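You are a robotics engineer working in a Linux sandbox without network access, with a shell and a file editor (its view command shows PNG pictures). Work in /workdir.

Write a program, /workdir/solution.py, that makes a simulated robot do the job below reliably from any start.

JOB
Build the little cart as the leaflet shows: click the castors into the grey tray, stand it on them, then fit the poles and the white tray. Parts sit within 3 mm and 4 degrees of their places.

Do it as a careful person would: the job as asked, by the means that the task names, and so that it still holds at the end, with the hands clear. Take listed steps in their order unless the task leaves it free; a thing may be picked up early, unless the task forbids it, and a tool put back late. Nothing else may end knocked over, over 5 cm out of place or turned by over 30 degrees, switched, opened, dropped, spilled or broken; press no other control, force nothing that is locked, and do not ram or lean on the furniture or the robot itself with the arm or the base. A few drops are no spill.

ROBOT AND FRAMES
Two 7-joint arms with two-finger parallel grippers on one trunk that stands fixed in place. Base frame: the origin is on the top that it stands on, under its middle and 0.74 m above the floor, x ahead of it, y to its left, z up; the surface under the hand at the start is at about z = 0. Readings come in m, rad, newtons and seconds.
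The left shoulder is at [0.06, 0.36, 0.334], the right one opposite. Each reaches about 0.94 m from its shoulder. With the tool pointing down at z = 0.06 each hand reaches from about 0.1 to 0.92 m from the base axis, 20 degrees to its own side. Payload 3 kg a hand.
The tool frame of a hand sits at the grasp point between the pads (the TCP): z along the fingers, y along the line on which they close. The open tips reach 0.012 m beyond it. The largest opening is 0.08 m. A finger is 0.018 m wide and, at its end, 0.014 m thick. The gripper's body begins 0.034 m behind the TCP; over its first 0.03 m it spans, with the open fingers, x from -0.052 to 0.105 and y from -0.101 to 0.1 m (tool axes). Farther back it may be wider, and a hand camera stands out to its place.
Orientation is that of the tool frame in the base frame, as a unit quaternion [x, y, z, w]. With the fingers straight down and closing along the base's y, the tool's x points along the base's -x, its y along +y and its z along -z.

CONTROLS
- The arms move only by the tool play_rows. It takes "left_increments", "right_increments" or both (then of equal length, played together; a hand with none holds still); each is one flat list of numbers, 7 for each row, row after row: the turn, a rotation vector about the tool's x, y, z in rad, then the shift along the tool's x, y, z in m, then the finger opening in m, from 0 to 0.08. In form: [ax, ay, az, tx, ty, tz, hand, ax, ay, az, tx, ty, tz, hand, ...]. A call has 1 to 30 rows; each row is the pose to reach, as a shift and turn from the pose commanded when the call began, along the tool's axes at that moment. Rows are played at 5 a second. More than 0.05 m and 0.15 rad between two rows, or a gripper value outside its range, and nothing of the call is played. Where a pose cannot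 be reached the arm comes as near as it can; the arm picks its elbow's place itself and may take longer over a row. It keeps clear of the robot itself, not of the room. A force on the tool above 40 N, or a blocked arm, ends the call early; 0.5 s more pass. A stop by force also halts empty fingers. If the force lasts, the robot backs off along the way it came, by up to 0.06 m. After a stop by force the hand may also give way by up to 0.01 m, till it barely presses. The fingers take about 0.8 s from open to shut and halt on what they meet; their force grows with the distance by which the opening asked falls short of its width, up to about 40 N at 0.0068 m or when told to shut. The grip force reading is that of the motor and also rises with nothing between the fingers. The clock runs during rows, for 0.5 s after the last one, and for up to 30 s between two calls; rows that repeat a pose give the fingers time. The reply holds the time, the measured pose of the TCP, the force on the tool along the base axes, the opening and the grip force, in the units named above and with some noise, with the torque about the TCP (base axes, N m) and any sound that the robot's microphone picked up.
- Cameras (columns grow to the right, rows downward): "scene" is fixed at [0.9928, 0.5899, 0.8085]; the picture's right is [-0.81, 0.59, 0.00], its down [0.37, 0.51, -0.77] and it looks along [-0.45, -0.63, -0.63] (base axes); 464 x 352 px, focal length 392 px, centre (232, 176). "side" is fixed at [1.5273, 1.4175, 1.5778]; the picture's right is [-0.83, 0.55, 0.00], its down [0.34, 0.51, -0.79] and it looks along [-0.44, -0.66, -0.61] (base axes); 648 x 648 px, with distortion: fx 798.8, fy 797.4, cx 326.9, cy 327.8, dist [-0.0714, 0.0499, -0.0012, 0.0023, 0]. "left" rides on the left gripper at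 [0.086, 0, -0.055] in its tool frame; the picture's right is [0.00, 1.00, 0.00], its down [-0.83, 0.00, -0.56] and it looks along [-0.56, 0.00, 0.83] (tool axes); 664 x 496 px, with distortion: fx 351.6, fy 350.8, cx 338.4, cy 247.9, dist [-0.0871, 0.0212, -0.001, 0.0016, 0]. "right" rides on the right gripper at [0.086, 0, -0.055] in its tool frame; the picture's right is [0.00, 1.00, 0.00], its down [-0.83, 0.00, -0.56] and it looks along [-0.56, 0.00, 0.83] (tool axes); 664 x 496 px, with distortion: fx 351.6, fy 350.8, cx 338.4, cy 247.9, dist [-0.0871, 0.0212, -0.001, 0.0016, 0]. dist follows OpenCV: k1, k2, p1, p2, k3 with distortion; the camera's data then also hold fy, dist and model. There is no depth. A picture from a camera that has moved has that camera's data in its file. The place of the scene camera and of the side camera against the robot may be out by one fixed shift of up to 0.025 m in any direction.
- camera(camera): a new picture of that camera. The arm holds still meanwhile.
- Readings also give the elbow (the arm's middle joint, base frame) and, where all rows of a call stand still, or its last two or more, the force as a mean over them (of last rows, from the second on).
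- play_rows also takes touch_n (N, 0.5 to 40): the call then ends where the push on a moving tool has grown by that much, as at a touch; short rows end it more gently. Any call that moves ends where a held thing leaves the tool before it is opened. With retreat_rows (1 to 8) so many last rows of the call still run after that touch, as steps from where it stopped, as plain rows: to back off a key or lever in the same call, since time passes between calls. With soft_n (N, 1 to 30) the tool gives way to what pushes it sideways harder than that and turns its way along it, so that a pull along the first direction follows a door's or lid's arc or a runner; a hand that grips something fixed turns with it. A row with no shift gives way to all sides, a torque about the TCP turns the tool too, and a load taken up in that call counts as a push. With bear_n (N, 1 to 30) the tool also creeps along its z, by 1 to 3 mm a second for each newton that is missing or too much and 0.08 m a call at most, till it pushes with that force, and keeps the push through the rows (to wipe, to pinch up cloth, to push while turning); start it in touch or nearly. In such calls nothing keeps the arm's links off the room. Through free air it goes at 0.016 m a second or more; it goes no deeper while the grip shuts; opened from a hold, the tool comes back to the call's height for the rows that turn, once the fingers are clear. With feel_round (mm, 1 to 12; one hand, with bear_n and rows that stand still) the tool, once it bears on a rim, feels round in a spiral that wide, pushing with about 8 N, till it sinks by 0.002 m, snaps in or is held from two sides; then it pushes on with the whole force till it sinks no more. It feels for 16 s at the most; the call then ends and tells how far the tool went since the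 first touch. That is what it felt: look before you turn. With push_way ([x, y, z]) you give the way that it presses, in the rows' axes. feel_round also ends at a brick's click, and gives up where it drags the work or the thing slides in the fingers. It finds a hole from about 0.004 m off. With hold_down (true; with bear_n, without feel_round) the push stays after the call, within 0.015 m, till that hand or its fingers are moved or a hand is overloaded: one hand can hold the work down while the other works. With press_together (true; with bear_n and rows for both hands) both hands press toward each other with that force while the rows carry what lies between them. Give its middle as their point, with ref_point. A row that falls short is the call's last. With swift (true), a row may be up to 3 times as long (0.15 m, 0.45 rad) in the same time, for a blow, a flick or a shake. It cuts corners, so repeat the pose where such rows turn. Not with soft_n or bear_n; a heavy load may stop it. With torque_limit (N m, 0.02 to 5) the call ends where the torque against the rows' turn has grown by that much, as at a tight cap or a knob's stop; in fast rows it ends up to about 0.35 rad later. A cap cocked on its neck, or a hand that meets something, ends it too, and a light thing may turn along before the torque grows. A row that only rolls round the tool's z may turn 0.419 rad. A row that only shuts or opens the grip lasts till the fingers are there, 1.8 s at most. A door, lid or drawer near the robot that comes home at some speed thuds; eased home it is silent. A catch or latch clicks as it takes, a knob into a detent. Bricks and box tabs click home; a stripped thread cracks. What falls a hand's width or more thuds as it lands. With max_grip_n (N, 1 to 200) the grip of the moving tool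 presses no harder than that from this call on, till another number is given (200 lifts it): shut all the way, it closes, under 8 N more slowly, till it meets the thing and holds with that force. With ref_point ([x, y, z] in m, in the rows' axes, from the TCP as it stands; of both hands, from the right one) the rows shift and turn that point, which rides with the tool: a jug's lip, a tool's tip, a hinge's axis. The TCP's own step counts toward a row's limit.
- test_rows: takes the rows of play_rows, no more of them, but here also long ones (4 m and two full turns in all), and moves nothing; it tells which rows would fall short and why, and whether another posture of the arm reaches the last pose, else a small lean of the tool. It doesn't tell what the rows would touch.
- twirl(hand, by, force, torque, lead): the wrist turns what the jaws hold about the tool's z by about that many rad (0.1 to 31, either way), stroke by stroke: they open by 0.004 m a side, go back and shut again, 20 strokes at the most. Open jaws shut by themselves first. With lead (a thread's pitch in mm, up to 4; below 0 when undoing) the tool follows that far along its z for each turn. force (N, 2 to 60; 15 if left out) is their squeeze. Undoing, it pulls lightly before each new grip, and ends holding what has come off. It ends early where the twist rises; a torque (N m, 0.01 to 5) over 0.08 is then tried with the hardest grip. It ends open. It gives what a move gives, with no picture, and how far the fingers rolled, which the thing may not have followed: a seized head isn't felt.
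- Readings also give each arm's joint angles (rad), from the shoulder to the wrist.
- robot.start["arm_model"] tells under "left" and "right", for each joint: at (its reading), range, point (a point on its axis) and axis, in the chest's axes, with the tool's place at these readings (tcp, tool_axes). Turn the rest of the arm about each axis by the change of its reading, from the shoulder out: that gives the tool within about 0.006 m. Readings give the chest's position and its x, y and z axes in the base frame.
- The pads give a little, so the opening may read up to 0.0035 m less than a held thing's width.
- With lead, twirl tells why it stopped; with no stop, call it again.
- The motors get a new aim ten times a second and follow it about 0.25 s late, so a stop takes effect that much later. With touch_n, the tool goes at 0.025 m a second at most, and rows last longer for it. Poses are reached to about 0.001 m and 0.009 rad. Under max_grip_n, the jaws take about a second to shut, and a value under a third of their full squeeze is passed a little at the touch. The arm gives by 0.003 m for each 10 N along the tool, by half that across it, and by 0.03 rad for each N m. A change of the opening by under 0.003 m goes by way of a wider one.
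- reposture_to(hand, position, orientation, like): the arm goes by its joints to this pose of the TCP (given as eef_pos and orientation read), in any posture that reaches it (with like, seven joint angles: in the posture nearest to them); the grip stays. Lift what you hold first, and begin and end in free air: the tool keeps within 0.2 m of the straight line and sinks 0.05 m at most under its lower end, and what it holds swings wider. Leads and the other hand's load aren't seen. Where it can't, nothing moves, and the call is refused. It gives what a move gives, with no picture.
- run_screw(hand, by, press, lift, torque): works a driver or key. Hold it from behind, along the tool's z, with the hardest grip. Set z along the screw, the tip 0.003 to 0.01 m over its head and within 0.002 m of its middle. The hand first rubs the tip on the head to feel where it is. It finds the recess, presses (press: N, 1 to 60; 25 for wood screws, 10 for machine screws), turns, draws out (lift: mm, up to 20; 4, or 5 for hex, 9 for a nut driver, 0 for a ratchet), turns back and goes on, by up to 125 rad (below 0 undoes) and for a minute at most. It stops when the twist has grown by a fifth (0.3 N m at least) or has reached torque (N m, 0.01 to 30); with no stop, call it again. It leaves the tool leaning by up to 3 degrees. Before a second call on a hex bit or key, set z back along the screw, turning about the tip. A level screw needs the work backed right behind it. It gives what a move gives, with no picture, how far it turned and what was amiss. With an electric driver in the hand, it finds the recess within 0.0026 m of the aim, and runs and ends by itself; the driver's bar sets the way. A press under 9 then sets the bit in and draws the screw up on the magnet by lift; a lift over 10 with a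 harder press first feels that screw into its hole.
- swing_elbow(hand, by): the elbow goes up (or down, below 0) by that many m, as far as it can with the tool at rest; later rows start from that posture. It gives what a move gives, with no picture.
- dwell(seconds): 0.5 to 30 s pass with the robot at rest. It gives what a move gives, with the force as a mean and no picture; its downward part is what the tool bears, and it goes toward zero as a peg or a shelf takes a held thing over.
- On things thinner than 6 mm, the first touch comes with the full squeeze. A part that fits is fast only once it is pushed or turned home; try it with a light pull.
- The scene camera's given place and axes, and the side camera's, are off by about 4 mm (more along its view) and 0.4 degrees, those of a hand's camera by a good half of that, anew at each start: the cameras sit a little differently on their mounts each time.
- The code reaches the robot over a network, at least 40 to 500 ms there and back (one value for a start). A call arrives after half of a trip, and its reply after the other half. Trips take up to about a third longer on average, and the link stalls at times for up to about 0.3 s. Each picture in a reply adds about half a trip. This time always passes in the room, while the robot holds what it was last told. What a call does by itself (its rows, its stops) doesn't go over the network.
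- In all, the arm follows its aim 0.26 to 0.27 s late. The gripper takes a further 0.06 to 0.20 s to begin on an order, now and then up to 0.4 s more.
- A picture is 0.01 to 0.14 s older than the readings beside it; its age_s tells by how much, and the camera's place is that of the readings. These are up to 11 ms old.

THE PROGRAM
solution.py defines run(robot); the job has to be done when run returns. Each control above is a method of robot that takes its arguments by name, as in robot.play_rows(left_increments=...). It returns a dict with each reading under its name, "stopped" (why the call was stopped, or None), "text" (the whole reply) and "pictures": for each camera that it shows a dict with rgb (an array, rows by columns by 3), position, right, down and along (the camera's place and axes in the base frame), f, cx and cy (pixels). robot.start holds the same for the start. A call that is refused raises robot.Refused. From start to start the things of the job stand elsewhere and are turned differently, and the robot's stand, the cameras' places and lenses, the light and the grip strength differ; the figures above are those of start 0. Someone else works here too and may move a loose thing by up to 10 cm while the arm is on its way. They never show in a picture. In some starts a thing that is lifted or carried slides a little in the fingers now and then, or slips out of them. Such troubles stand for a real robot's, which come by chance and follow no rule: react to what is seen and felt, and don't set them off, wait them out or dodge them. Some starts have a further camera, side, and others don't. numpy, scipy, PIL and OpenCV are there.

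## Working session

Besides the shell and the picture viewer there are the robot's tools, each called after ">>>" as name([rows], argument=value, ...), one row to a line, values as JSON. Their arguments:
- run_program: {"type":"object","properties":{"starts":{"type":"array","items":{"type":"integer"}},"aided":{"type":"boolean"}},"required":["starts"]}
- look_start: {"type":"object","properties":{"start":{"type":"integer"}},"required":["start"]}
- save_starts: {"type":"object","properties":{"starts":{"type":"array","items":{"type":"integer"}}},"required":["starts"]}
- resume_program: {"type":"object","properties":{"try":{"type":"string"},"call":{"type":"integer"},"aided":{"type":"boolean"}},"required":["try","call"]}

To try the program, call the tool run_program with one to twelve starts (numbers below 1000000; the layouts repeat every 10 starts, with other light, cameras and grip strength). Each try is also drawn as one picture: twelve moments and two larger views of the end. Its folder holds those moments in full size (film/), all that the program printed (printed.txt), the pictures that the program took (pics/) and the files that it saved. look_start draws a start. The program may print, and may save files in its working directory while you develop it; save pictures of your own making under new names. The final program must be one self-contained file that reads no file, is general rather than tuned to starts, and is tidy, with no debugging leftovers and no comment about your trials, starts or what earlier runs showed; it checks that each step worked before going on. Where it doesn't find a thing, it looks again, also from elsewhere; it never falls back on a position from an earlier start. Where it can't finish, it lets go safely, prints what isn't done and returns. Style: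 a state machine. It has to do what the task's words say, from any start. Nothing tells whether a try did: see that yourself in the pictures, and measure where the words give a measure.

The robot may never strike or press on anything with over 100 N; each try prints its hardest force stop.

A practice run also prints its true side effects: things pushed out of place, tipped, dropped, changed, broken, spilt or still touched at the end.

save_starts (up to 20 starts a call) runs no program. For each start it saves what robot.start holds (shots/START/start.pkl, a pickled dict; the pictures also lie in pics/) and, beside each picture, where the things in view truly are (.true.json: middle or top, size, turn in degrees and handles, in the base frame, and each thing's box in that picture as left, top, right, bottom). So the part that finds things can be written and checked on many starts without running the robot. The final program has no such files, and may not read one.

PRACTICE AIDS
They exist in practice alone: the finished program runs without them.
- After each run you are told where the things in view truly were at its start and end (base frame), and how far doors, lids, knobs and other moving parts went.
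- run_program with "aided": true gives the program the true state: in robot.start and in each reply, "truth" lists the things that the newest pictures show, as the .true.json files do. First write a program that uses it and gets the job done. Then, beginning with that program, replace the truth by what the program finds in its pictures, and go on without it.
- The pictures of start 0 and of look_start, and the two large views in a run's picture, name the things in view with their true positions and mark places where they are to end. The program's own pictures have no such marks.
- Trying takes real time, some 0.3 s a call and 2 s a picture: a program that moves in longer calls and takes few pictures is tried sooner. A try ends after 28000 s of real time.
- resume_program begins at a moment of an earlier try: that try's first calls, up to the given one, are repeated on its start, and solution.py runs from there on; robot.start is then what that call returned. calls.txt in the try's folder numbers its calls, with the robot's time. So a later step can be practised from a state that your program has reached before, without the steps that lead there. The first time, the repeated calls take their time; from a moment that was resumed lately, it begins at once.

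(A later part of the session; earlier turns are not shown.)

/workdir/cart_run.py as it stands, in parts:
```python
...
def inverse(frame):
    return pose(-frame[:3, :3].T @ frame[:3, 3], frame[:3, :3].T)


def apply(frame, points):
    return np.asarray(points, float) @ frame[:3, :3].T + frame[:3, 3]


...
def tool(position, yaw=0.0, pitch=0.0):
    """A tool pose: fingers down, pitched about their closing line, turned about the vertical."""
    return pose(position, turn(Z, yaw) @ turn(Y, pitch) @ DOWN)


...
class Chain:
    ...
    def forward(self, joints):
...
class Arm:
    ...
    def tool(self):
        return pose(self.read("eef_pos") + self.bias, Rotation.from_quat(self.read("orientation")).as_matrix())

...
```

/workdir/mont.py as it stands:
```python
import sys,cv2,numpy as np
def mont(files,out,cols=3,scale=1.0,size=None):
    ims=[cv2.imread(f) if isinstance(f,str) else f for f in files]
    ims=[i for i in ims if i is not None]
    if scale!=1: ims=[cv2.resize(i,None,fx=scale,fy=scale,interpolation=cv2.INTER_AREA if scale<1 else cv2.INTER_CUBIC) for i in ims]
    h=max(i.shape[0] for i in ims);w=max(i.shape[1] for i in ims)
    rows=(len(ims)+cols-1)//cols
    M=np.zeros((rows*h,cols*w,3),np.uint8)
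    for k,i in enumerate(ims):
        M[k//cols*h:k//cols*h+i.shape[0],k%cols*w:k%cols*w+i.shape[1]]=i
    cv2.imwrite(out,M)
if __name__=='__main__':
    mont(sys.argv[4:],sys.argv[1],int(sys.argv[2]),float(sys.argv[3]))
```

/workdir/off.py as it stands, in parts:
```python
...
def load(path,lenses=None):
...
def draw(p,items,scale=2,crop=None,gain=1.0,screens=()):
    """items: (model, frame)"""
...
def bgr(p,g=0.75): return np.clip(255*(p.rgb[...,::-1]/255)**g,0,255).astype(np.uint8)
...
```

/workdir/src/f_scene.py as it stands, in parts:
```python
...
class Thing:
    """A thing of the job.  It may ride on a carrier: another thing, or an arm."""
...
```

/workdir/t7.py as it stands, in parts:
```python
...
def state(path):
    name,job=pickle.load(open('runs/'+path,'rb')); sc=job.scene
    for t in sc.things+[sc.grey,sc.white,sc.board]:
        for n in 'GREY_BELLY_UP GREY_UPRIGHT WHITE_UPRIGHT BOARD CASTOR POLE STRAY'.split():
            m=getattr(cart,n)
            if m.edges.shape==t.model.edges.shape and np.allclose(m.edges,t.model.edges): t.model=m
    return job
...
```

>>> run_program(starts=[2,4,3])

```text
start 2: the program ran to its end; ended at 291 s after 108 calls; force stops 0; side effects: tr low is still touched; picture: runs/020_start2/film.png
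truly, at the start (base frame, m): grey cart tray middle [0.483, -0.058, 0.021], turned 84.0 degrees; cart pole middle [0.465, -0.443, 0.099], turned 0.0 degrees; cart pole middle [0.465, -0.363, 0.099], turned 0.0 degrees; cart pole middle [0.395, -0.443, 0.099], turned 0.0 degrees; cart pole middle [0.395, -0.363, 0.099], turned 0.0 degrees; white cart tray middle [0.567, 0.244, 0.021], turned 4.0 degrees; castor middle [0.615, -0.443, 0.043], turned 90.0 degrees; castor middle [0.615, -0.363, 0.043], turned 90.0 degrees; castor middle [0.535, -0.443, 0.043], turned 90.0 degrees; castor middle [0.535, -0.363, 0.043], turned 90.0 degrees; cart parts board middle [0.51, -0.403, 0.02], turned 90.0 degrees
truly, at the end (base frame, m): grey cart tray middle [0.479, 0.018, 0.293], turned 58.0 degrees; cart pole middle [0.465, -0.443, 0.099], turned 0.0 degrees; cart pole middle [0.465, -0.363, 0.099], turned 0.0 degrees; cart pole middle [0.395, -0.443, 0.099], turned 0.0 degrees; cart pole middle [0.395, -0.363, 0.099], turned 0.0 degrees; white cart tray middle [0.567, 0.244, 0.021], turned 4.0 degrees; castor middle [0.392, -0.02, 0.417], turned 54.0 degrees; castor middle [0.391, -0.021, 0.171], turned 33.0 degrees; castor middle [0.548, -0.02, 0.416], turned 78.0 degrees; castor middle [0.547, -0.021, 0.17], turned 32.0 degrees; cart leaflet middle [0.181, -0.009, 0.133], turned 96.0 degrees
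ved 4.6 0.1 -> [481.83 -54.8    0.42] yaw 84.27 z [-0.      0.0003 -1.    ]
  miss [-0.2  0.3 17.2]
  [80] play_ r 222.4 {'touch_n': 10.0} stopped in row 11 (right hand): the force on the tool changed by as mu [0.539, -0.1853, 0.072] F [-0.5, -0.5, 0.4] [-0.03, 0.01, -0.02] g 0.0357 ['heard: snap']
  high 2.3 True [-0.5 -0.5  0.4]
== fetch_castor call 82 t 226 real 259 cpu 42
plan right castor [ 0.5356 -0.443   0.0527] tilts 10.061736863075023 10.002227561295072 [0.5629 0.0617 0.069 ]
  joints miss 0.06
    fit castor pic23 [0.8] moved 2.0 0.3 -> [ 535.91 -442.74   54.63] yaw 0.08 z [ 0.0023  0.0045 -1.    ]
  joints miss 0.02
    fit castor pic24 [0.8] moved 0.9 0.4 -> [ 535.34 -442.74   53.94] yaw 0.10 z [ 0.0093  0.0032 -1.    ]
  joints miss 0.03
== place call 90 t 244 real 275 cpu 43
  joints miss 0.02
    hold [0.64 0.64 0.27 0.25]
    hold changed 0.6382022500038147 [-0.4 -0.2 -0.2] 0.5
    fit grey tray pic25 [0.49, 0.5] moved 2.9 0.7 -> [482.65 -57.55   0.45] yaw 84.97 z [-0.0001  0.0003 -1.    ]
  miss [-0.1 -0.4 16.6]
  [95] play_ r 258.3 {'touch_n': 10.0} stopped in row 10 (right hand): the force on the tool changed by as mu [0.5609, 0.0598, 0.0664] F [-0.6, -0.6, 0.6] [-0.06, 0.04, -0.02] g 0.0357 ['heard: snap']
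  high 2.3 True [-0.6 -0.6  0.6]
== fetch_grey_tray call 97 t 261 real 296 cpu 45
  joints miss 0.03
    fit grey tray pic26 [0.89] moved 1.4 0.3 -> [482.27 -56.26   0.38] yaw 84.68 z [-0.0001  0.0003 -1.    ]
plan right grey tray [ 0.4823 -0.0563  0.0004] tilts 0.018046679797807042 90.00000000009003 [0.48 0.04 0.27]
  joints miss 0.04
    fit grey tray pic27 [0.89] moved 0.7 0.0 -> [482.97 -56.27   0.36] yaw 84.63 z [-0.0001  0.0003 -1.    ]
  joints miss 0.05
    fit grey tray pic28 [0.66, 0.66] moved 1.4 0.1 -> [483.05 -54.92   0.32] yaw 84.69 z [-0.0001  0.0003 -1.    ]
  joints miss 0.01
== hand_over call 107 t 284 real 320 cpu 46
  joints miss 0.02
hand_over: the left arm has no clear way
== recover call 108 t 290 real 335 cpu 47
== survey call 108 t 290 real 335 cpu 47
survey: the right arm has no clear way
== recover call 108 t 290 real 335 cpu 47
== survey call 108 t 290 real 335 cpu 47
survey: the right arm has no clear way
== recover call 108 t 290 real 335 cpu 47
== survey call 108 t 290 real 335 cpu 47
survey: the right arm has no clear way
== recover call 108 t 290 real 335 cpu 47
== survey call 108 t 290 real 335 cpu 47
survey: the right arm has no clear way
== give_up call 108 t 290 real 335 cpu 47
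gave up
END t 290.5

start 4: the program ran to its end; ended at 393 s after 167 calls; force stops 0; side effects: tr low is still touched; picture: runs/020_start4/film.png
truly, at the start (base frame, m): grey cart tray middle [0.468, -0.078, 0.021], turned 91.0 degrees; cart pole middle [0.465, -0.443, 0.099], turned 0.0 degrees; cart pole middle [0.465, -0.363, 0.099], turned 0.0 degrees; cart pole middle [0.395, -0.443, 0.099], turned 0.0 degrees; cart pole middle [0.395, -0.363, 0.099], turned 0.0 degrees; white cart tray middle [0.512, 0.326, 0.021], turned 25.0 degrees; castor middle [0.615, -0.443, 0.043], turned 90.0 degrees; castor middle [0.615, -0.363, 0.043], turned 90.0 degrees; castor middle [0.535, -0.443, 0.043], turned 90.0 degrees; castor middle [0.535, -0.363, 0.043], turned 90.0 degrees; cart parts board middle [0.51, -0.403, 0.02], turned 90.0 degrees; cart leaflet middle [0.201, -0.009, 0.133], turned 91.0 degrees
truly, at the end (base frame, m): grey cart tray middle [0.388, 0.365, 0.364], turned -45.0 degrees; cart pole middle [0.465, -0.443, 0.099], turned 0.0 degrees; cart pole middle [0.465, -0.363, 0.099], turned 0.0 degrees; cart pole middle [0.395, -0.443, 0.099], turned 0.0 degrees; cart pole middle [0.395, -0.363, 0.099], turned 0.0 degrees; white cart tray middle [0.512, 0.326, 0.021], turned 25.0 degrees; castor middle [0.239, 0.392, 0.327], turned -46.0 degrees; castor middle [0.413, 0.218, 0.319], turned -44.0 degrees; castor middle [0.349, 0.502, 0.332], turned -44.0 degrees; castor middle [0.523, 0.328, 0.324], turned -45.0 degrees; cart parts board middle [0.51, -0.403, 0.02], turned 90.0 degrees
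 hand): the force on the tool changed by as much [0.572, -0.0702, 0.0805] F [1.4, -1.9, 0.1] [-0.19, -0.29, 0.01] g 0.0038 
  miss [-1.2 -1.  13. ]
  [141] play_ l 328.0 {'touch_n': 3.0} stopped in row 3 (left hand): the force on the tool changed by as much [0.5724, -0.0697, 0.0804] F [-0.2, 0.3, 1.1] [0.02, -0.22, 0.02] g 0.0038 
  high 12.9 False [-0.2  0.3  1.1]
== place call 142 t 329 real 453 cpu 44
  joints miss 0.01
    hold [0.96 0.82 0.69 0.58]
    hold changed 0.9526499509811401 [-0.  -0.  -0.4] 0.6
  [146] play_ l 333.7 {'touch_n': 3} stopped in row 4 (left hand): the force on the tool changed by as much [0.574, -0.0692, 0.0805] F [0.4, -0.8, 0.1] [-0.17, -0.25, -0.01] g 0.0038 
  miss [ 0.7 -0.4 13.7]
  [147] play_ l 334.9 {'touch_n': 3.0} stopped in row 3 (left hand): the force on the tool changed by as much [0.5736, -0.0687, 0.0805] F [-0.4, 0.2, 0.1] [-0.18, -0.23, -0.01] g 0.0038 
  high 13.7 False [-0.4  0.2  0.1]
place: the grey tray does not go home
== recover call 148 t 336 real 468 cpu 44
== survey call 148 t 336 real 468 cpu 44
  joints miss 0.02
  joints miss 0.02
  joints miss 0.01
    fit board pic35 [0.92] moved 0.2 0.0 -> [ 509.74 -402.75    0.42] yaw 0.03 z [0. 0. 1.]
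    fit white tray pic35 [0.27, 0.27] moved 0.0 0.0 -> [ 795.13 -223.18   41.  ] yaw 91.11 z [-0. -0.  1.]
survey: the white tray is not found
== recover call 155 t 354 real 506 cpu 50
== survey call 155 t 354 real 506 cpu 50
  joints miss 0.01
  joints miss 0.01
    fit board pic37 [0.9] moved 0.2 0.0 -> [ 509.84 -402.96    0.36] yaw 0.08 z [-0.      0.0001  1.    ]
    fit white tray pic37 [0.29, 0.27] moved 0.0 0.0 -> [795.13  73.76  41.  ] yaw 89.02 z [ 0. -0.  1.]
survey: the white tray is not found
== recover call 159 t 366 real 532 cpu 57
== survey call 159 t 366 real 532 cpu 57
  joints miss 0.01
  joints miss 0.01
    fit board pic39 [0.9] moved 0.2 0.0 -> [ 509.58 -402.55    0.44] yaw -0.08 z [-0. -0.  1.]
    fit white tray pic39 [0.29, 0.29] moved 0.0 0.0 -> [793.59  67.16  41.  ] yaw 90.03 z [ 0. -0.  1.]
survey: the white tray is not found
== recover call 163 t 379 real 560 cpu 64
== survey call 163 t 379 real 560 cpu 64
  joints miss 0.01
  joints miss 0.01
    fit board pic41 [0.93] moved 0.2 0.0 -> [ 510.02 -402.89    0.43] yaw -0.02 z [-0. -0.  1.]
    fit white tray pic41 [0.27, 0.29] moved 0.0 0.0 -> [795.09  69.78  41.  ] yaw 89.00 z [-0. -0.  1.]
survey: the white tray is not found
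== give_up call 167 t 393 real 585 cpu 69
gave up
END t 392.9

start 3: the program ran to its end; ended at 407 s after 140 calls; force stops 3, the hardest at 54 N; side effects: tr pole1 is still touched; picture: runs/020_start3/film.png
truly, at the start (base frame, m): grey cart tray middle [0.489, -0.087, 0.021], turned 90.0 degrees; cart pole middle [0.465, -0.443, 0.099], turned 0.0 degrees; cart pole middle [0.465, -0.363, 0.099], turned 0.0 degrees; cart pole middle [0.395, -0.443, 0.099], turned 0.0 degrees; cart pole middle [0.395, -0.363, 0.099], turned 0.0 degrees; white cart tray middle [0.531, 0.264, 0.021], turned 124.0 degrees; castor middle [0.615, -0.443, 0.043], turned 90.0 degrees; castor middle [0.328, -0.358, 0.016], turned -99.0 degrees; castor middle [0.535, -0.443, 0.043], turned 90.0 degrees; castor middle [0.547, -0.617, 0.021], turned -146.0 degrees; cart parts board middle [0.51, -0.403, 0.02], turned 90.0 degrees; cart leaflet middle [0.161, -0.069, 0.133], turned 89.0 degrees
truly, at the end (base frame, m): grey cart tray middle [0.49, -0.088, 0.021], turned 90.0 degrees; cart pole middle [0.469, -0.426, 0.099], turned -8.0 degrees; cart pole middle [0.466, -0.352, 0.099], turned -2.0 degrees; cart pole middle [0.394, -0.431, 0.099], turned -10.0 degrees; cart pole middle [0.395, -0.35, 0.099], turned -2.0 degrees; white cart tray middle [0.531, 0.264, 0.021], turned 124.0 degrees; castor middle [0.401, 0.035, 0.06], turned 90.0 degrees; castor middle [0.328, -0.358, 0.016], turned -99.0 degrees; castor middle [0.402, -0.211, 0.06], turned 90.0 degrees; castor middle [0.547, -0.617, 0.021], turned -146.0 degrees; cart parts board middle [0.509, -0.392, 0.02], turned 89.0 degrees; cart leaflet middle [0.161, -0.069, 0.133], turned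 89.0 degrees
t hand): the force on the tool passed its limit at 54 N (the readings are from after the stop); the commanded pose is now the measured one
== recover call 125 t 363 real 434 cpu 102
== survey call 125 t 363 real 434 cpu 102
  [126] play_ r 368.6   [0.4518, -0.509, 0.3792] F [0.3, 0.7, -0.2] [-0.02, 0.01, 0.0] g 0.0563 ['stops so far: 3, the hardest at 54 N']
  joints miss 0.02
  [127] swing r 369.5 {'hand': 'right', 'by': 0.3}  [0.4518, -0.509, 0.3793] F [-0.8, -0.1, 0.2] [0.01, 0.02, 0.01] g 0.0563 ['stops so far: 3, the hardest at 54 N']
  [128] play_ l 373.3   [0.565, 0.0488, 0.3882] F [-0.6, -0.1, -0.4] [-0.04, 0.0, -0.02] g 0.0801 ['stops so far: 3, the hardest at 54 N']
  joints miss 0.03
  [130] play_ l 376.6   [0.5624, 0.3198, 0.3874] F [-0.7, 0.7, 0.2] [-0.03, 0.01, 0.0] g 0.0801 ['stops so far: 3, the hardest at 54 N']
  joints miss 0.05
  [132] play_ l 379.7   [0.4482, 0.4294, 0.3822] F [-0.4, -0.7, 0.6] [0.05, -0.03, 0.01] g 0.0801 ['stops so far: 3, the hardest at 54 N']
  joints miss 0.02
  [133] swing l 380.6 {'hand': 'left', 'by': 0.3}  [0.4484, 0.4293, 0.3824] F [-0.4, 0.1, 0.1] [0.01, 0.02, 0.0] g 0.0801 ['stops so far: 3, the hardest at 54 N']
  [134] play_ r 383.6   [0.5649, -0.5296, 0.3859] F [-1.0, 0.3, 0.3] [0.01, -0.03, 0.01] g 0.0563 ['stops so far: 3, the hardest at 54 N']
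  joints miss 0.01
  [136] play_ r 386.7   [0.5645, -0.25, 0.3856] F [-0.1, -0.2, 0.2] [-0.04, -0.02, 0.0] g 0.0563 ['stops so far: 3, the hardest at 54 N']
  joints miss 0.01
    fit board pic43 [0.87] moved 0.2 0.0 -> [ 509.41 -391.44    0.47] yaw -1.08 z [ 0.0001 -0.0001  1.    ]
    fit white tray pic43 [0.74] moved 0.0 0.0 -> [531.12 265.67  41.03] yaw -56.02 z [0.0001 0.     1.    ]
    fit grey tray pic43 [0.82] moved 0.1 0.0 -> [489.76 -86.85  -0.21] yaw 90.12 z [ 0.0001  0.0001 -1.    ]
== fetch_castor call 137 t 387 real 471 cpu 114
  [138] play_ r 403.7   [0.3763, -0.3627, 0.1618] F [0.5, -0.1, 16.2] [-0.11, -0.4, 0.07] g 0.0563 ['stops so far: 3, the hardest at 54 N']
  joints miss 0.02
  [140] play_ r 407.3  stopped in row 14 (right hand): the force on the tool passed its limit [0.4301, -0.3635, 0.1742] F [-1.8, -0.8, 5.9] [0.05, -0.22, 0.01] g 0.0563 ['stops so far: 4, the hardest at 54 N']
fetch_castor: the right arm stopped: stopped in row 14 (right hand): the force on the tool passed its limit at 47 N (the readings are from after the stop); the commanded pose is now the measured one
== give_up call 140 t 407 real 485 cpu 114
gave up
END t 407.3
```

```bash
cd /workdir; grep -v "joints miss 0.0" runs/020_start3/printed.txt | sed -n '/call 6[0-9]/,/call 125/p' | cut -c1-260 | tail -42; ls runs/020_start3/film
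```

```text
    fit castor pic28 [0.81] moved 1.0 0.2 -> [ 542.08 -608.35   20.65] yaw -57.84 z [ 0.5538 -0.8281  0.0868]
  [91] play_ r 264.8   [0.5421, -0.6084, 0.0652] F [-0.2, 0.1, 0.2] [0.03, 0.05, -0.02] g 0.0563 ['the right wrist leant on something, up to 10 N']
    fit castor pic29 [0.72] moved 0.7 0.7 -> [ 541.7  -608.3    20.03] yaw -59.33 z [ 0.5549 -0.8285  0.0748]
  [93] play_ r 266.7   [0.5405, -0.6069, 0.0659] F [0.1, 0.1, -0.1] [-0.03, 0.02, 0.03] g 0.0563 ['the right wrist leant on something, up to 8 N']
  [94] play_ r 269.2 {'touch_n': 4} stopped in row 9 (right hand): the arm was blocked (hand on something  [0.5433, -0.6098, 0.0325] F [0.9, 0.3, -1.1] [-0.01, 0.01, -0.03] g 0.0563 ['the right wrist leant on something, up to 47 N', 'stops so far: 1']
fetch_castor: the right arm stopped: stopped in row 9 (right hand): the arm was blocked (hand on something outside); the commanded pose is now the measured one
== recover call 94 t 269 real 319 cpu 74
== survey call 94 t 269 real 319 cpu 74
  [95] play_ r 275.9   [0.4726, -0.5355, 0.3787] F [-0.3, 0.6, 0.2] [0.04, 0.03, -0.01] g 0.0563 ['the right wrist leant on something, up to 10 N', 'stops so far: 1']
  [96] play_ r 277.5   [0.4511, -0.5104, 0.378] F [-0.8, -0.4, 0.6] [0.0, 0.01, 0.04] g 0.0563 ['stops so far: 1']
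  [97] swing r 278.3 {'hand': 'right', 'by': 0.3}  [0.4512, -0.5104, 0.3779] F [0.3, -0.7, 1.2] [-0.01, -0.02, 0.0] g 0.0563 ['stops so far: 1']
  [98] play_ l 282.2   [0.5645, 0.0496, 0.3891] F [-0.5, -0.6, -0.2] [0.04, 0.02, -0.01] g 0.0801 ['stops so far: 1']
  [100] play_ l 285.1   [0.5626, 0.3205, 0.3881] F [-0.4, -0.5, 0.1] [0.01, 0.0, -0.02] g 0.0801 ['stops so far: 1']
  [102] play_ l 288.2   [0.4493, 0.43, 0.3803] F [0.7, 0.2, 0.6] [-0.01, -0.01, -0.01] g 0.0801 ['stops so far: 1']
  [103] swing l 289.1 {'hand': 'left', 'by': 0.3}  [0.4494, 0.4299, 0.3805] F [-0.2, -0.6, 0.7] [0.04, -0.03, 0.02] g 0.0801 ['stops so far: 1']
  [104] play_ r 292.1   [0.5642, -0.5295, 0.3864] F [0.9, -0.2, -0.6] [0.01, 0.01, 0.01] g 0.0563 ['stops so far: 1']
  [106] play_ r 295.2   [0.5631, -0.2503, 0.3866] F [0.2, -0.6, -0.7] [0.01, 0.01, -0.01] g 0.0563 ['stops so far: 1']
    fit board pic33 [0.89] moved 0.2 0.0 -> [ 509.29 -391.26    0.45] yaw -1.04 z [ 0.0001 -0.      1.    ]
    fit white tray pic33 [0.74] moved 0.0 0.0 -> [530.87 265.57  41.08] yaw -56.02 z [ 0.0001 -0.      1.    ]
    fit grey tray pic33 [0.81] moved 0.1 0.0 -> [489.54 -86.95  -0.28] yaw 90.07 z [ 0.      0.0001 -1.    ]
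== fetch_castor call 107 t 295 real 359 cpu 87
  [108] play_ r 313.6   [0.3777, -0.3627, 0.1618] F [1.0, -1.0, 17.7] [0.18, -0.42, 0.01] g 0.0563 ['stops so far: 1']
  [110] play_ r 317.2  stopped in row 14 (right hand): the force on the tool passed its limit [0.4304, -0.3627, 0.1741] F [0.6, 0.0, 2.7] [-0.02, -0.09, 0.0] g 0.0563 ['stops so far: 2, the hardest at 54 N']
fetch_castor: the right arm stopped: stopped in row 14 (right hand): the force on the tool passed its limit at 54 N (the readings are from after the stop); the commanded pose is now the measured one
== recover call 110 t 317 real 379 cpu 87
== survey call 110 t 317 real 379 cpu 87
  [111] play_ r 322.5   [0.4524, -0.51, 0.3781] F [-0.7, 0.2, -0.1] [0.01, -0.05, 0.03] g 0.0563 ['stops so far: 2, the hardest at 54 N']
  [112] swing r 323.3 {'hand': 'right', 'by': 0.3}  [0.4524, -0.5099, 0.3781] F [0.3, -0.1, -0.8] [-0.02, 0.01, -0.01] g 0.0563 ['stops so far: 2, the hardest at 54 N']
  [113] play_ l 327.2   [0.5653, 0.0502, 0.3871] F [-0.3, 0.3, -0.4] [0.01, -0.03, 0.02] g 0.0801 ['stops so far: 2, the hardest at 54 N']
  [115] play_ l 330.1   [0.5635, 0.3211, 0.3886] F [0.5, -0.5, 0.0] [-0.01, -0.03, 0.01] g 0.0801 ['stops so far: 2, the hardest at 54 N']
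  [117] play_ l 333.3   [0.4485, 0.4285, 0.3801] F [0.1, -0.2, -0.1] [-0.04, -0.01, -0.02] g 0.0801 ['stops so far: 2, the hardest at 54 N']
  [118] swing l 334.1 {'hand': 'left', 'by': 0.3}  [0.4486, 0.4285, 0.38] F [-0.4, 0.1, 0.5] [-0.03, -0.04, -0.02] g 0.0801 ['stops so far: 2, the hardest at 54 N']
  [119] play_ r 337.1   [0.5645, -0.5306, 0.3866] F [0.1, -0.4, 0.3] [-0.02, 0.01, -0.02] g 0.0563 ['stops so far: 2, the hardest at 54 N']
  [121] play_ r 340.3   [0.5649, -0.2511, 0.3873] F [-0.4, -0.8, 0.5] [0.0, 0.01, -0.03] g 0.0563 ['stops so far: 2, the hardest at 54 N']
    fit board pic38 [0.88] moved 0.1 0.0 -> [ 509.31 -391.45    0.33] yaw -1.10 z [ 0. -0.  1.]
    fit white tray pic38 [0.74] moved 0.0 0.0 -> [530.86 265.72  41.07] yaw -56.04 z [0.0001 0.0001 1.    ]
    fit grey tray pic38 [0.85] moved 0.1 0.0 -> [489.76 -86.85  -0.33] yaw 90.13 z [ 0.0001 -0.     -1.    ]
== fetch_castor call 122 t 340 real 418 cpu 102
  [123] play_ r 359.8   [0.3759, -0.3598, 0.1621] F [0.3, 0.9, 14.9] [-0.1, -0.36, -0.01] g 0.0563 ['stops so far: 2, the hardest at 54 N']
  [125] play_ r 363.4  stopped in row 14 (right hand): the force on the tool passed its limit [0.4301, -0.3616, 0.174] F [1.0, -0.3, 0.5] [-0.01, -0.03, -0.02] g 0.0563 ['stops so far: 3, the hardest at 54 N']
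fetch_castor: the right arm stopped: stopped in row 14 (right hand): the force on the tool passed its limit at 54 N (the readings are from after the stop); the commanded pose is now the measured one
== recover call 125 t 363 real 434 cpu 102
00_0s.png
01_37s.png
02_57s.png
03_72s.png
04_111s.png
05_137s.png
06_167s.png
07_203s.png
08_262s.png
09_292s.png
10_360s.png
11_407s.png
```

```bash
cd /workdir; grep -v "joints miss 0.0" runs/020_start4/printed.txt | sed -n '/fetch_grey/,/call 142/p' | cut -c1-230 | head -40; grep -h "joints miss" runs/020*/printed.txt | sort | uniq -c | tail -8
```

```text
== fetch_grey_tray call 93 t 233 real 277 cpu 36
    fit grey tray pic24 [0.9] moved 2.1 0.4 -> [471.07 -76.91   0.06] yaw 90.94 z [-0.      0.0005 -1.    ]
plan right grey tray [ 0.4711 -0.0769  0.0001] tilts 0.027973727185188722 90.00000000009003 [0.48 0.04 0.27]
    fit grey tray pic25 [0.89] moved 0.8 0.0 -> [471.44 -77.63   0.01] yaw 90.93 z [-0.      0.0005 -1.    ]
    fit grey tray pic26 [0.66, 0.66] moved 1.9 0.0 -> [470.85 -75.82   0.05] yaw 90.91 z [ 0.0001  0.0005 -1.    ]
== hand_over call 103 t 254 real 299 cpu 38
  joints miss 0.3
    hold [0.62 0.59 0.24 0.21]
    hold changed 0.6179336309432983 [2.4 0.1 0.8] 0.4
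    hold [0.63 0.36 0.28 0.32]
    hold changed 0.6260192394256592 [0.3 0.1 1.6] 0.5
== place call 114 t 286 real 369 cpu 40
new seat [ 0.48  -0.07   0.089]
  swing [-0.2328  0.9082  1.2668  1.6149 -0.8946  1.3002 -0.3872] [-0.215  0.862  1.22   1.623 -0.857  1.269 -0.403]
    hold [0.73 0.64 0.37 0.58]
    hold changed 0.7533178925514221 [-0.1 -0.4 -2. ] 3.2
  [120] play_ l 299.6 {'touch_n': 3} stopped in row 5 (left hand): the force on the tool changed by as much [0.5721, -0.0705, 0.0804] F [-1.5, -0.3, 0.7] [-0.03, -0.25, 0.0] g 0.0037 
  miss [-1.1 -0.5  8.4]
  [121] play_ l 300.8 {'touch_n': 3.0} stopped in row 3 (left hand): the force on the tool changed by as much [0.5725, -0.0703, 0.0804] F [0.1, 0.5, 0.1] [0.14, -0.25, -0.01] g 0.0037 
  high 8.4 False [0.1 0.5 0.1]
== place call 122 t 302 real 404 cpu 41
    hold [0.89 0.88 0.56 0.45]
    hold changed 0.9375836849212646 [-0.1  0.  -2.7] 0.3
  [126] play_ l 306.9 {'touch_n': 3} stopped in row 4 (left hand): the force on the tool changed by as much [0.5731, -0.0703, 0.0806] F [-0.8, -1.3, -0.1] [0.01, -0.29, -0.03] g 0.0037 
  miss [-0.2 -0.5 11.6]
  [127] play_ l 308.1 {'touch_n': 3.0} stopped in row 2 (left hand): the force on the tool changed by as much [0.5735, -0.07, 0.0804] F [-0.6, -0.4, -0.3] [0.21, -0.33, -0.03] g 0.0037 
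  high 11.4 False [-0.6 -0.4 -0.3]
== place call 128 t 309 real 416 cpu 42
    hold [0.96 0.72 0.64 0.54]
    hold changed 0.9711881875991821 [-0.  -0.1 -1.1] 0.7
  [132] play_ l 313.8 {'touch_n': 3} stopped in row 4 (left hand): the force on the tool changed by as much [0.5732, -0.0703, 0.0804] F [0.2, -1.1, -0.8] [-0.14, -0.27, -0.02] g 0.0037 
  miss [-0.1 -1.  12.4]
  [133] play_ l 314.9 {'touch_n': 3.0} stopped in row 2 (left hand): the force on the tool changed by as much [0.5731, -0.0696, 0.0806] F [0.0, -1.2, 0.6] [-0.16, -0.26, 0.05] g 0.0037 
  high 12.6 False [ 0.  -1.2  0.6]
== place call 134 t 316 real 428 cpu 43
  swing [-0.2776  1.0348  1.38    1.5996 -0.9815  1.3684 -0.3599] [-0.267  0.977  1.33   1.613 -0.93   1.321 -0.384]
    hold [0.95 0.8  0.58 0.57]
    hold changed 0.9506064653396606 [-0.   0.  -0.3] 0.3
  [140] play_ l 326.8 {'touch_n': 3} stopped in row 5 (left hand): the force on the tool changed by as much [0.572, -0.0702, 0.0805] F [1.4, -1.9, 0.1] [-0.19, -0.29, 0.01] g 0.0038 
  miss [-1.2 -1.  13. ]
      8   joints miss 0.04
     10   joints miss 0.05
      5   joints miss 0.06
      1   joints miss 0.07
      1   joints miss 0.08
      2   joints miss 0.1
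      1   joints miss 0.14
      1   joints miss 0.3
```

```bash
cd /workdir; python mont.py v/a.png 2 1 runs/020_start3/film/08_262s.png runs/020_start3/film/10_360s.png runs/020_start2/film/11_*.png runs/020_start4/film/09*.png; ls runs/020_start4/film;  grep -v "joints miss 0.0" runs/020_start3/printed.txt | sed -n '/call 6[0-9]/,/call 125/p' | cut -c1-200 | head -14
```

```text
00_0s.png
01_33s.png
02_55s.png
03_90s.png
04_115s.png
05_139s.png
06_170s.png
07_206s.png
08_243s.png
09_291s.png
10_343s.png
11_393s.png
== fetch_castor call 63 t 167 real 210 cpu 41
fetch_castor: the right arm stopped: it fell short
== recover call 67 t 184 real 223 cpu 42
== survey call 67 t 184 real 223 cpu 42
    fit board pic23 [0.86] moved 0.1 0.0 -> [ 510.16 -402.84    0.3 ] yaw -0.09 z [-0.0001 -0.      1.    ]
    fit white tray pic23 [0.7] moved 0.0 0.0 -> [530.99 265.99  40.95] yaw -56.05 z [ 0.0001 -0.      1.    ]
    fit grey tray pic23 [0.83] moved 0.1 0.0 -> [489.87 -86.83  -0.22] yaw 90.13 z [ 0.      0.0002 -1.    ]
== fetch_castor call 80 t 210 real 257 cpu 53
stray [ 0.329  -0.3618  0.0205] [ 0.3344 -0.3587  0.0225] [-0.6985  0.1028 -0.7082] 0.7945992350578308
stray [ 0.5426 -0.613   0.0205] [ 0.5422 -0.6093  0.0204] [ 0.5507 -0.8303  0.0858] 0.7821124196052551
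plan right castor [ 0.5422 -0.6093  0.0204] tilts 54.92266489241642 40.00202139978456 [0.5586 0.0373 0.0683]
    fit castor pic28 [0.81] moved 1.0 0.2 -> [ 542.08 -608.35   20.65] yaw -57.84 z [ 0.5538 -0.8281  0.0868]
  [91] play_ r 264.8   [0.5421, -0.6084, 0.0652] F [-0.2, 0.1, 0.2] [0.03, 0.05, -0.02] g 0.0563 ['the right wrist leant on something, up to 10 N']
    fit castor pic29 [0.72] moved 0.7 0.7 -> [ 541.7  -608.3    20.03] yaw -59.33 z [ 0.5549 -0.8285  0.0748]
```

View /workdir/v/a.png

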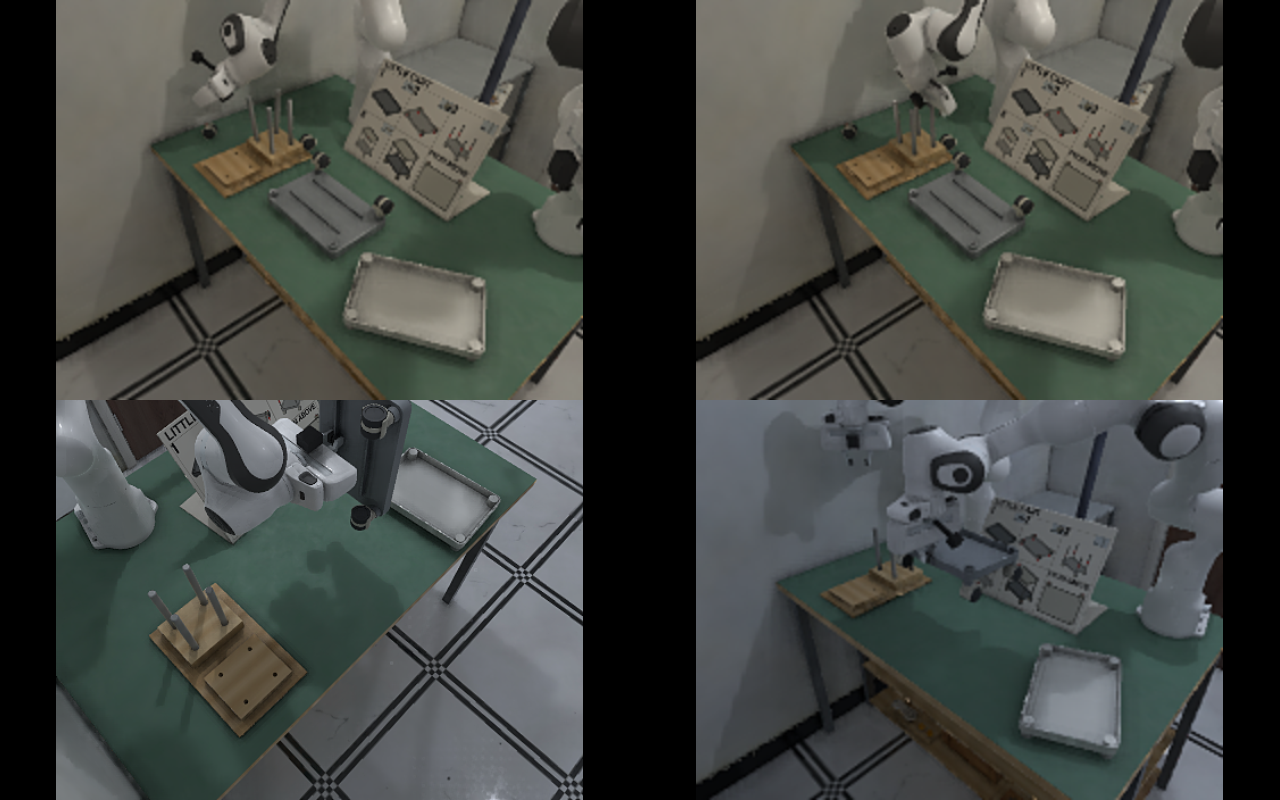

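```bash
cd /workdir; cat > t6.py <<'E'
from t7 import *
job=state('020_start3/state80.pkl')
L={'left':job.left.lens,'right':job.right.lens}
P,L=load('020_start3',L)
ch=job.right.chain
q=np.array(P[29].rd['right_joint angles']); T,pts,dirs=ch.forward(q)
a7=dirs[6]; a6=dirs[5]; u=np.cross(a6,a7); u*=np.sign(u@(pts[6]-pts[4])); print(q, (pts[6]-pts[4])@u,(pts[6]-pts[4])@a7, np.cross(a6,a7)@u)
for t in job.scene.things:
    if t.kind=='pole': 
        top=t.centre+0.09*Z; d=top-pts[4]; print(top, 'u',d@u,'a6',d@a6,'a7',d@a7, 'tool',apply(inverse(T),top))
job=state('020_start4/state114.pkl'); j2=state('020_start4/state122.pkl'); j3=state('020_start4/state134.pkl')
L={'left':job.left.lens,'right':job.right.lens}
P,L=load('020_start4',L)
print([(i,p.tag,p.hand,p.call) for i,p in enumerate(P)][25:])
print(job.part.local,j2.part.local,j3.part.local)
ims=[draw(P[29],[(GREY_UPRIGHT,P[29].tool@job.part.local)],1),draw(P[29],[(GREY_UPRIGHT,P[29].tool@j2.part.local)],1),draw(P[32],[(GREY_UPRIGHT,P[32].tool@j3.part.local)],1),bgr(P[28])]
mont(ims,'v/a.png',2)
E
python t6.py
```

```text
[-0.438  0.45   0.045  2.334 -2.33   0.696 -0.332] 0.08797388977894083 0.10698305785955411 -0.9999999978653187
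[ 0.4656 -0.3624  0.1893] u 0.14937969574075247 a6 -0.054895694526282034 a7 -0.06683147991139983 tool [-0.0404 -0.0719 -0.2738]
[ 0.3954 -0.3619  0.1893] u 0.1516204127836988 a6 0.007472589755319371 a7 -0.09895691389005609 tool [-0.0629 -0.0137 -0.3059]
[(25, 'fetch_grey_tray', 'right', 97), (26, 'fetch_grey_tray', 'right', 99), (27, 'hand_over', 'left', 106), (28, 'hand_over', 'left', 108), (29, 'place', 'left', 118), (30, 'place', 'left', 124), (31, 'place', 'left', 130), (32, 'place', 'left', 138), (33, 'place', 'left', 144), (34, 'survey', 'right', 153), (35, 'survey', 'right', 155), (36, 'survey', 'right', 157), (37, 'survey', 'right', 159), (38, 'survey', 'right', 161), (39, 'survey', 'right', 163), (40, 'survey', 'right', 165), (41, 'survey', 'right', 167)]
[[-1.      0.0017 -0.0019 -0.0005]
 [ 0.0017  1.      0.0004 -0.093 ]
 [ 0.0019  0.0004 -1.     -0.0125]
 [ 0.      0.      0.      1.    ]] [[-0.999   0.0018 -0.0449 -0.0006]
 [ 0.0034  0.9994 -0.0354 -0.0934]
 [ 0.0448 -0.0355 -0.9984 -0.0145]
 [ 0.      0.      0.      1.    ]] [[-0.9993  0.0008 -0.0363 -0.0007]
 [ 0.0022  0.9993 -0.0382 -0.0935]
 [ 0.0362 -0.0382 -0.9986 -0.0183]
 [ 0.      0.      0.      1.    ]]
```

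View /workdir/v/a.png

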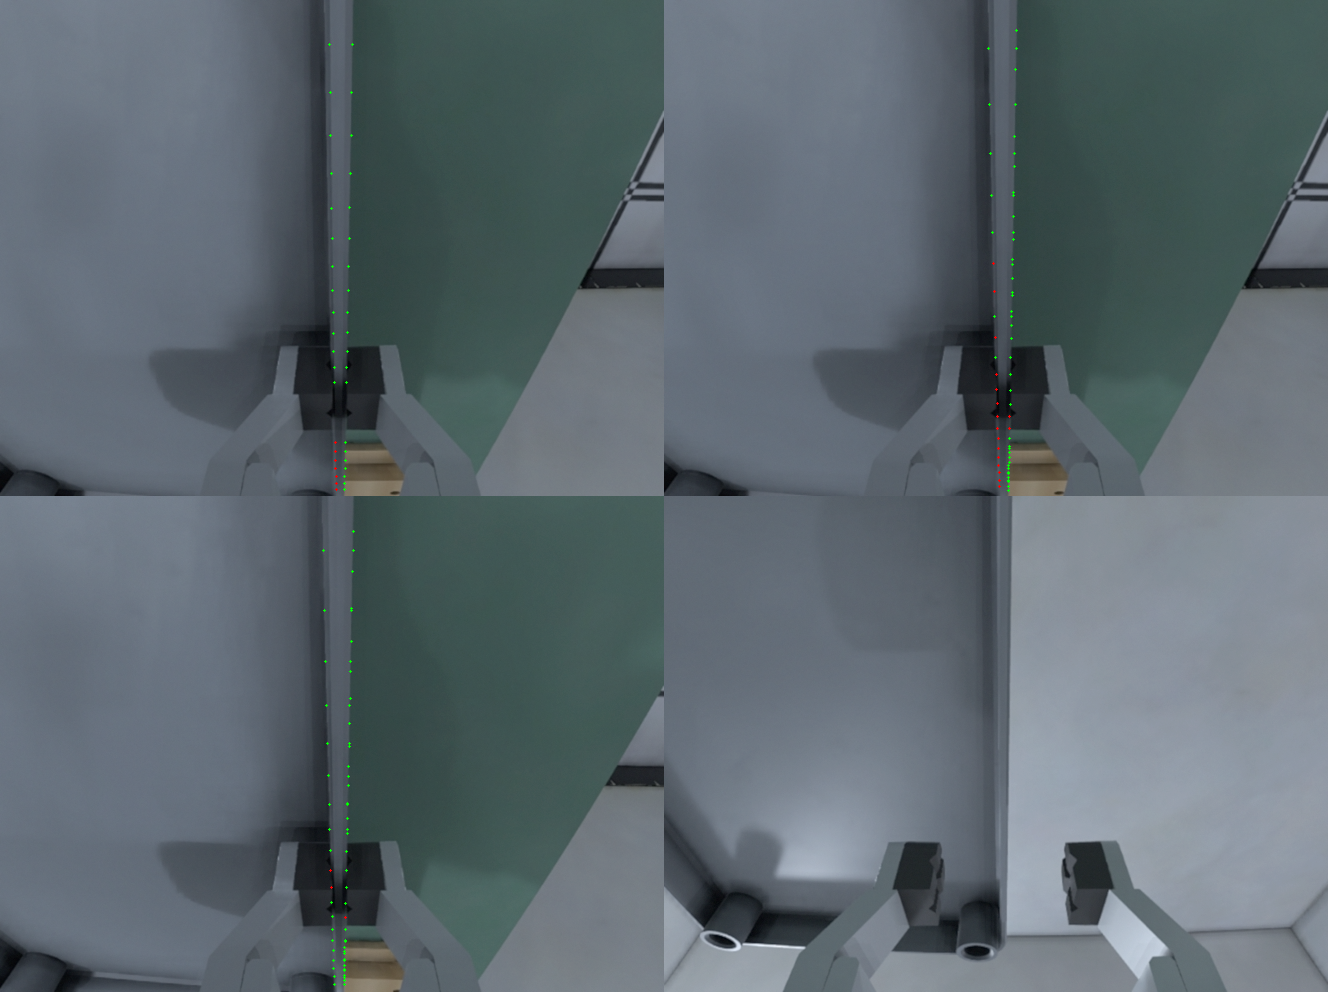

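```bash
cd /workdir; cat > t6.py <<'E'
from t7 import *
ims=[]
for run,st in (('020_start3','state80'),('020_start4','state114'),('020_start2','state97'),('019_start0','state146')):
    job=state(f'{run}/{st}.pkl')
    P,L=load(run,{'left':job.left.lens,'right':job.right.lens})
    S=[p for p in P if p.tag=='survey']
    for k in range(0,min(len(S),8),4):
        pics=S[k:k+4]
        if len(pics)<4 or pics[0].hand!='left': continue
        B=fit(BOARD,job.scene.board.frame,pics,FLAT,0.004)[0]
        parts=[Thing("pole",POLE,B@s) for s in BOARD_POLE_SEATS]+[Thing("castor",CASTOR,B@s) for s in BOARD_CASTOR_SEATS]
        out=[]
        for t in parts:
            scr=BOARD.at(B)+[q for o in parts if o is not t for q in o.solids]
            f,s=fit(t.model,t.frame,pics,IN_A_HOLE,0.003,scr); out.append((round(s,2),[round(fit(t.model,f,[p],IN_A_HOLE,0.001,scr)[1],2) for p in pics]))
        print(run,k,*out,sep='\n   ')
        if run=='020_start3' and k==4: ims=[draw(p,[(t.model,t.frame) for t in parts[:4]],3,100,screens=BOARD.at(B)) for p in pics if p.eye[1]<0.2]
mont(ims,'v/a.png',3)
E
python t6.py | paste - - - - - - - - - | sed 's/  */ /g; s/\t/ /g'
```

```text
020_start3  0  (0.69, [0.43, 0.0, 0.58, 0.75])  (0.78, [0.0, 0.0, 0.64, 0.89])  (0.69, [0.4, 0.0, 0.53, 0.83])  (0.82, [0.0, 0.0, 0.71, 0.96])  (0.24, [0.28, 0.0, 0.23, 0.25])  (0.66, [0.0, 0.0, 0.73, 0.6])  (0.24, [0.28, 0.0, 0.22, 0.23])
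 (0.78, [0.0, 0.0, 0.82, 0.72]) 020_start3  4  (0.79, [0.4, 0.0, 0.71, 0.89])  (0.44, [0.0, 0.0, 0.63, 0.4])  (0.73, [0.4, 0.0, 0.56, 0.85])  (0.41, [0.0, 0.0, 0.65, 0.22])  (0.21, [0.27, 0.0, 0.18, 0.19])  (0.24, [0.0, 0.0, 0.28, 0.22])
 (0.21, [0.24, 0.0, 0.2, 0.21])  (0.28, [0.0, 0.0, 0.28, 0.27]) 020_start4  0  (0.72, [0.45, 0.0, 0.93, 0.58])  (0.77, [0.0, 0.0, 0.93, 0.6])  (0.67, [0.43, 0.0, 0.82, 0.57])  (0.8, [0.0, 0.0, 0.92, 0.67])  (0.52, [0.64, 0.0, 0.68, 0.23])
 (0.48, [0.0, 0.0, 0.71, 0.25])  (0.56, [0.76, 0.0, 0.8, 0.2])  (0.5, [0.0, 0.0, 0.77, 0.26]) 020_start2  0  (0.73, [0.25, 0.0, 0.56, 0.97])  (0.75, [0.0, 0.0, 0.54, 0.94])  (0.67, [0.22, 0.0, 0.53, 0.82])  (0.77, [0.0, 0.0, 0.61, 0.92])
 (0.65, [0.65, 0.0, 0.69, 0.66])  (0.68, [0.0, 0.0, 0.71, 0.73])  (0.72, [0.81, 0.0, 0.83, 0.76])  (0.78, [0.0, 0.0, 0.78, 0.79]) 019_start0  0  (0.82, [0.35, 0.0, 0.71, 0.97])  (0.85, [0.0, 0.0, 0.78, 0.93])  (0.83, [0.38, 0.0, 0.67, 0.92])
 (0.97, [0.0, 0.0, 0.8, 0.93])  (0.69, [0.68, 0.0, 0.74, 0.7])  (0.72, [0.0, 0.0, 0.75, 0.71])  (0.75, [0.83, 0.0, 0.81, 0.8])  (0.29, [0.0, 0.0, 0.31, 0.27]) 019_start0  4  (0.79, [0.4, 0.0, 0.65, 0.93])  (0.83, [0.0, 0.0, 0.76, 0.93])
 (0.78, [0.38, 0.0, 0.67, 0.93])  (0.85, [0.0, 0.0, 0.64, 0.93])  (0.7, [0.66, 0.0, 0.82, 0.81])  (0.75, [0.0, 0.0, 0.76, 0.82])  (0.77, [0.79, 0.0, 0.81, 0.85])  (0.28, [0.0, 0.0, 0.31, 0.26])   
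```

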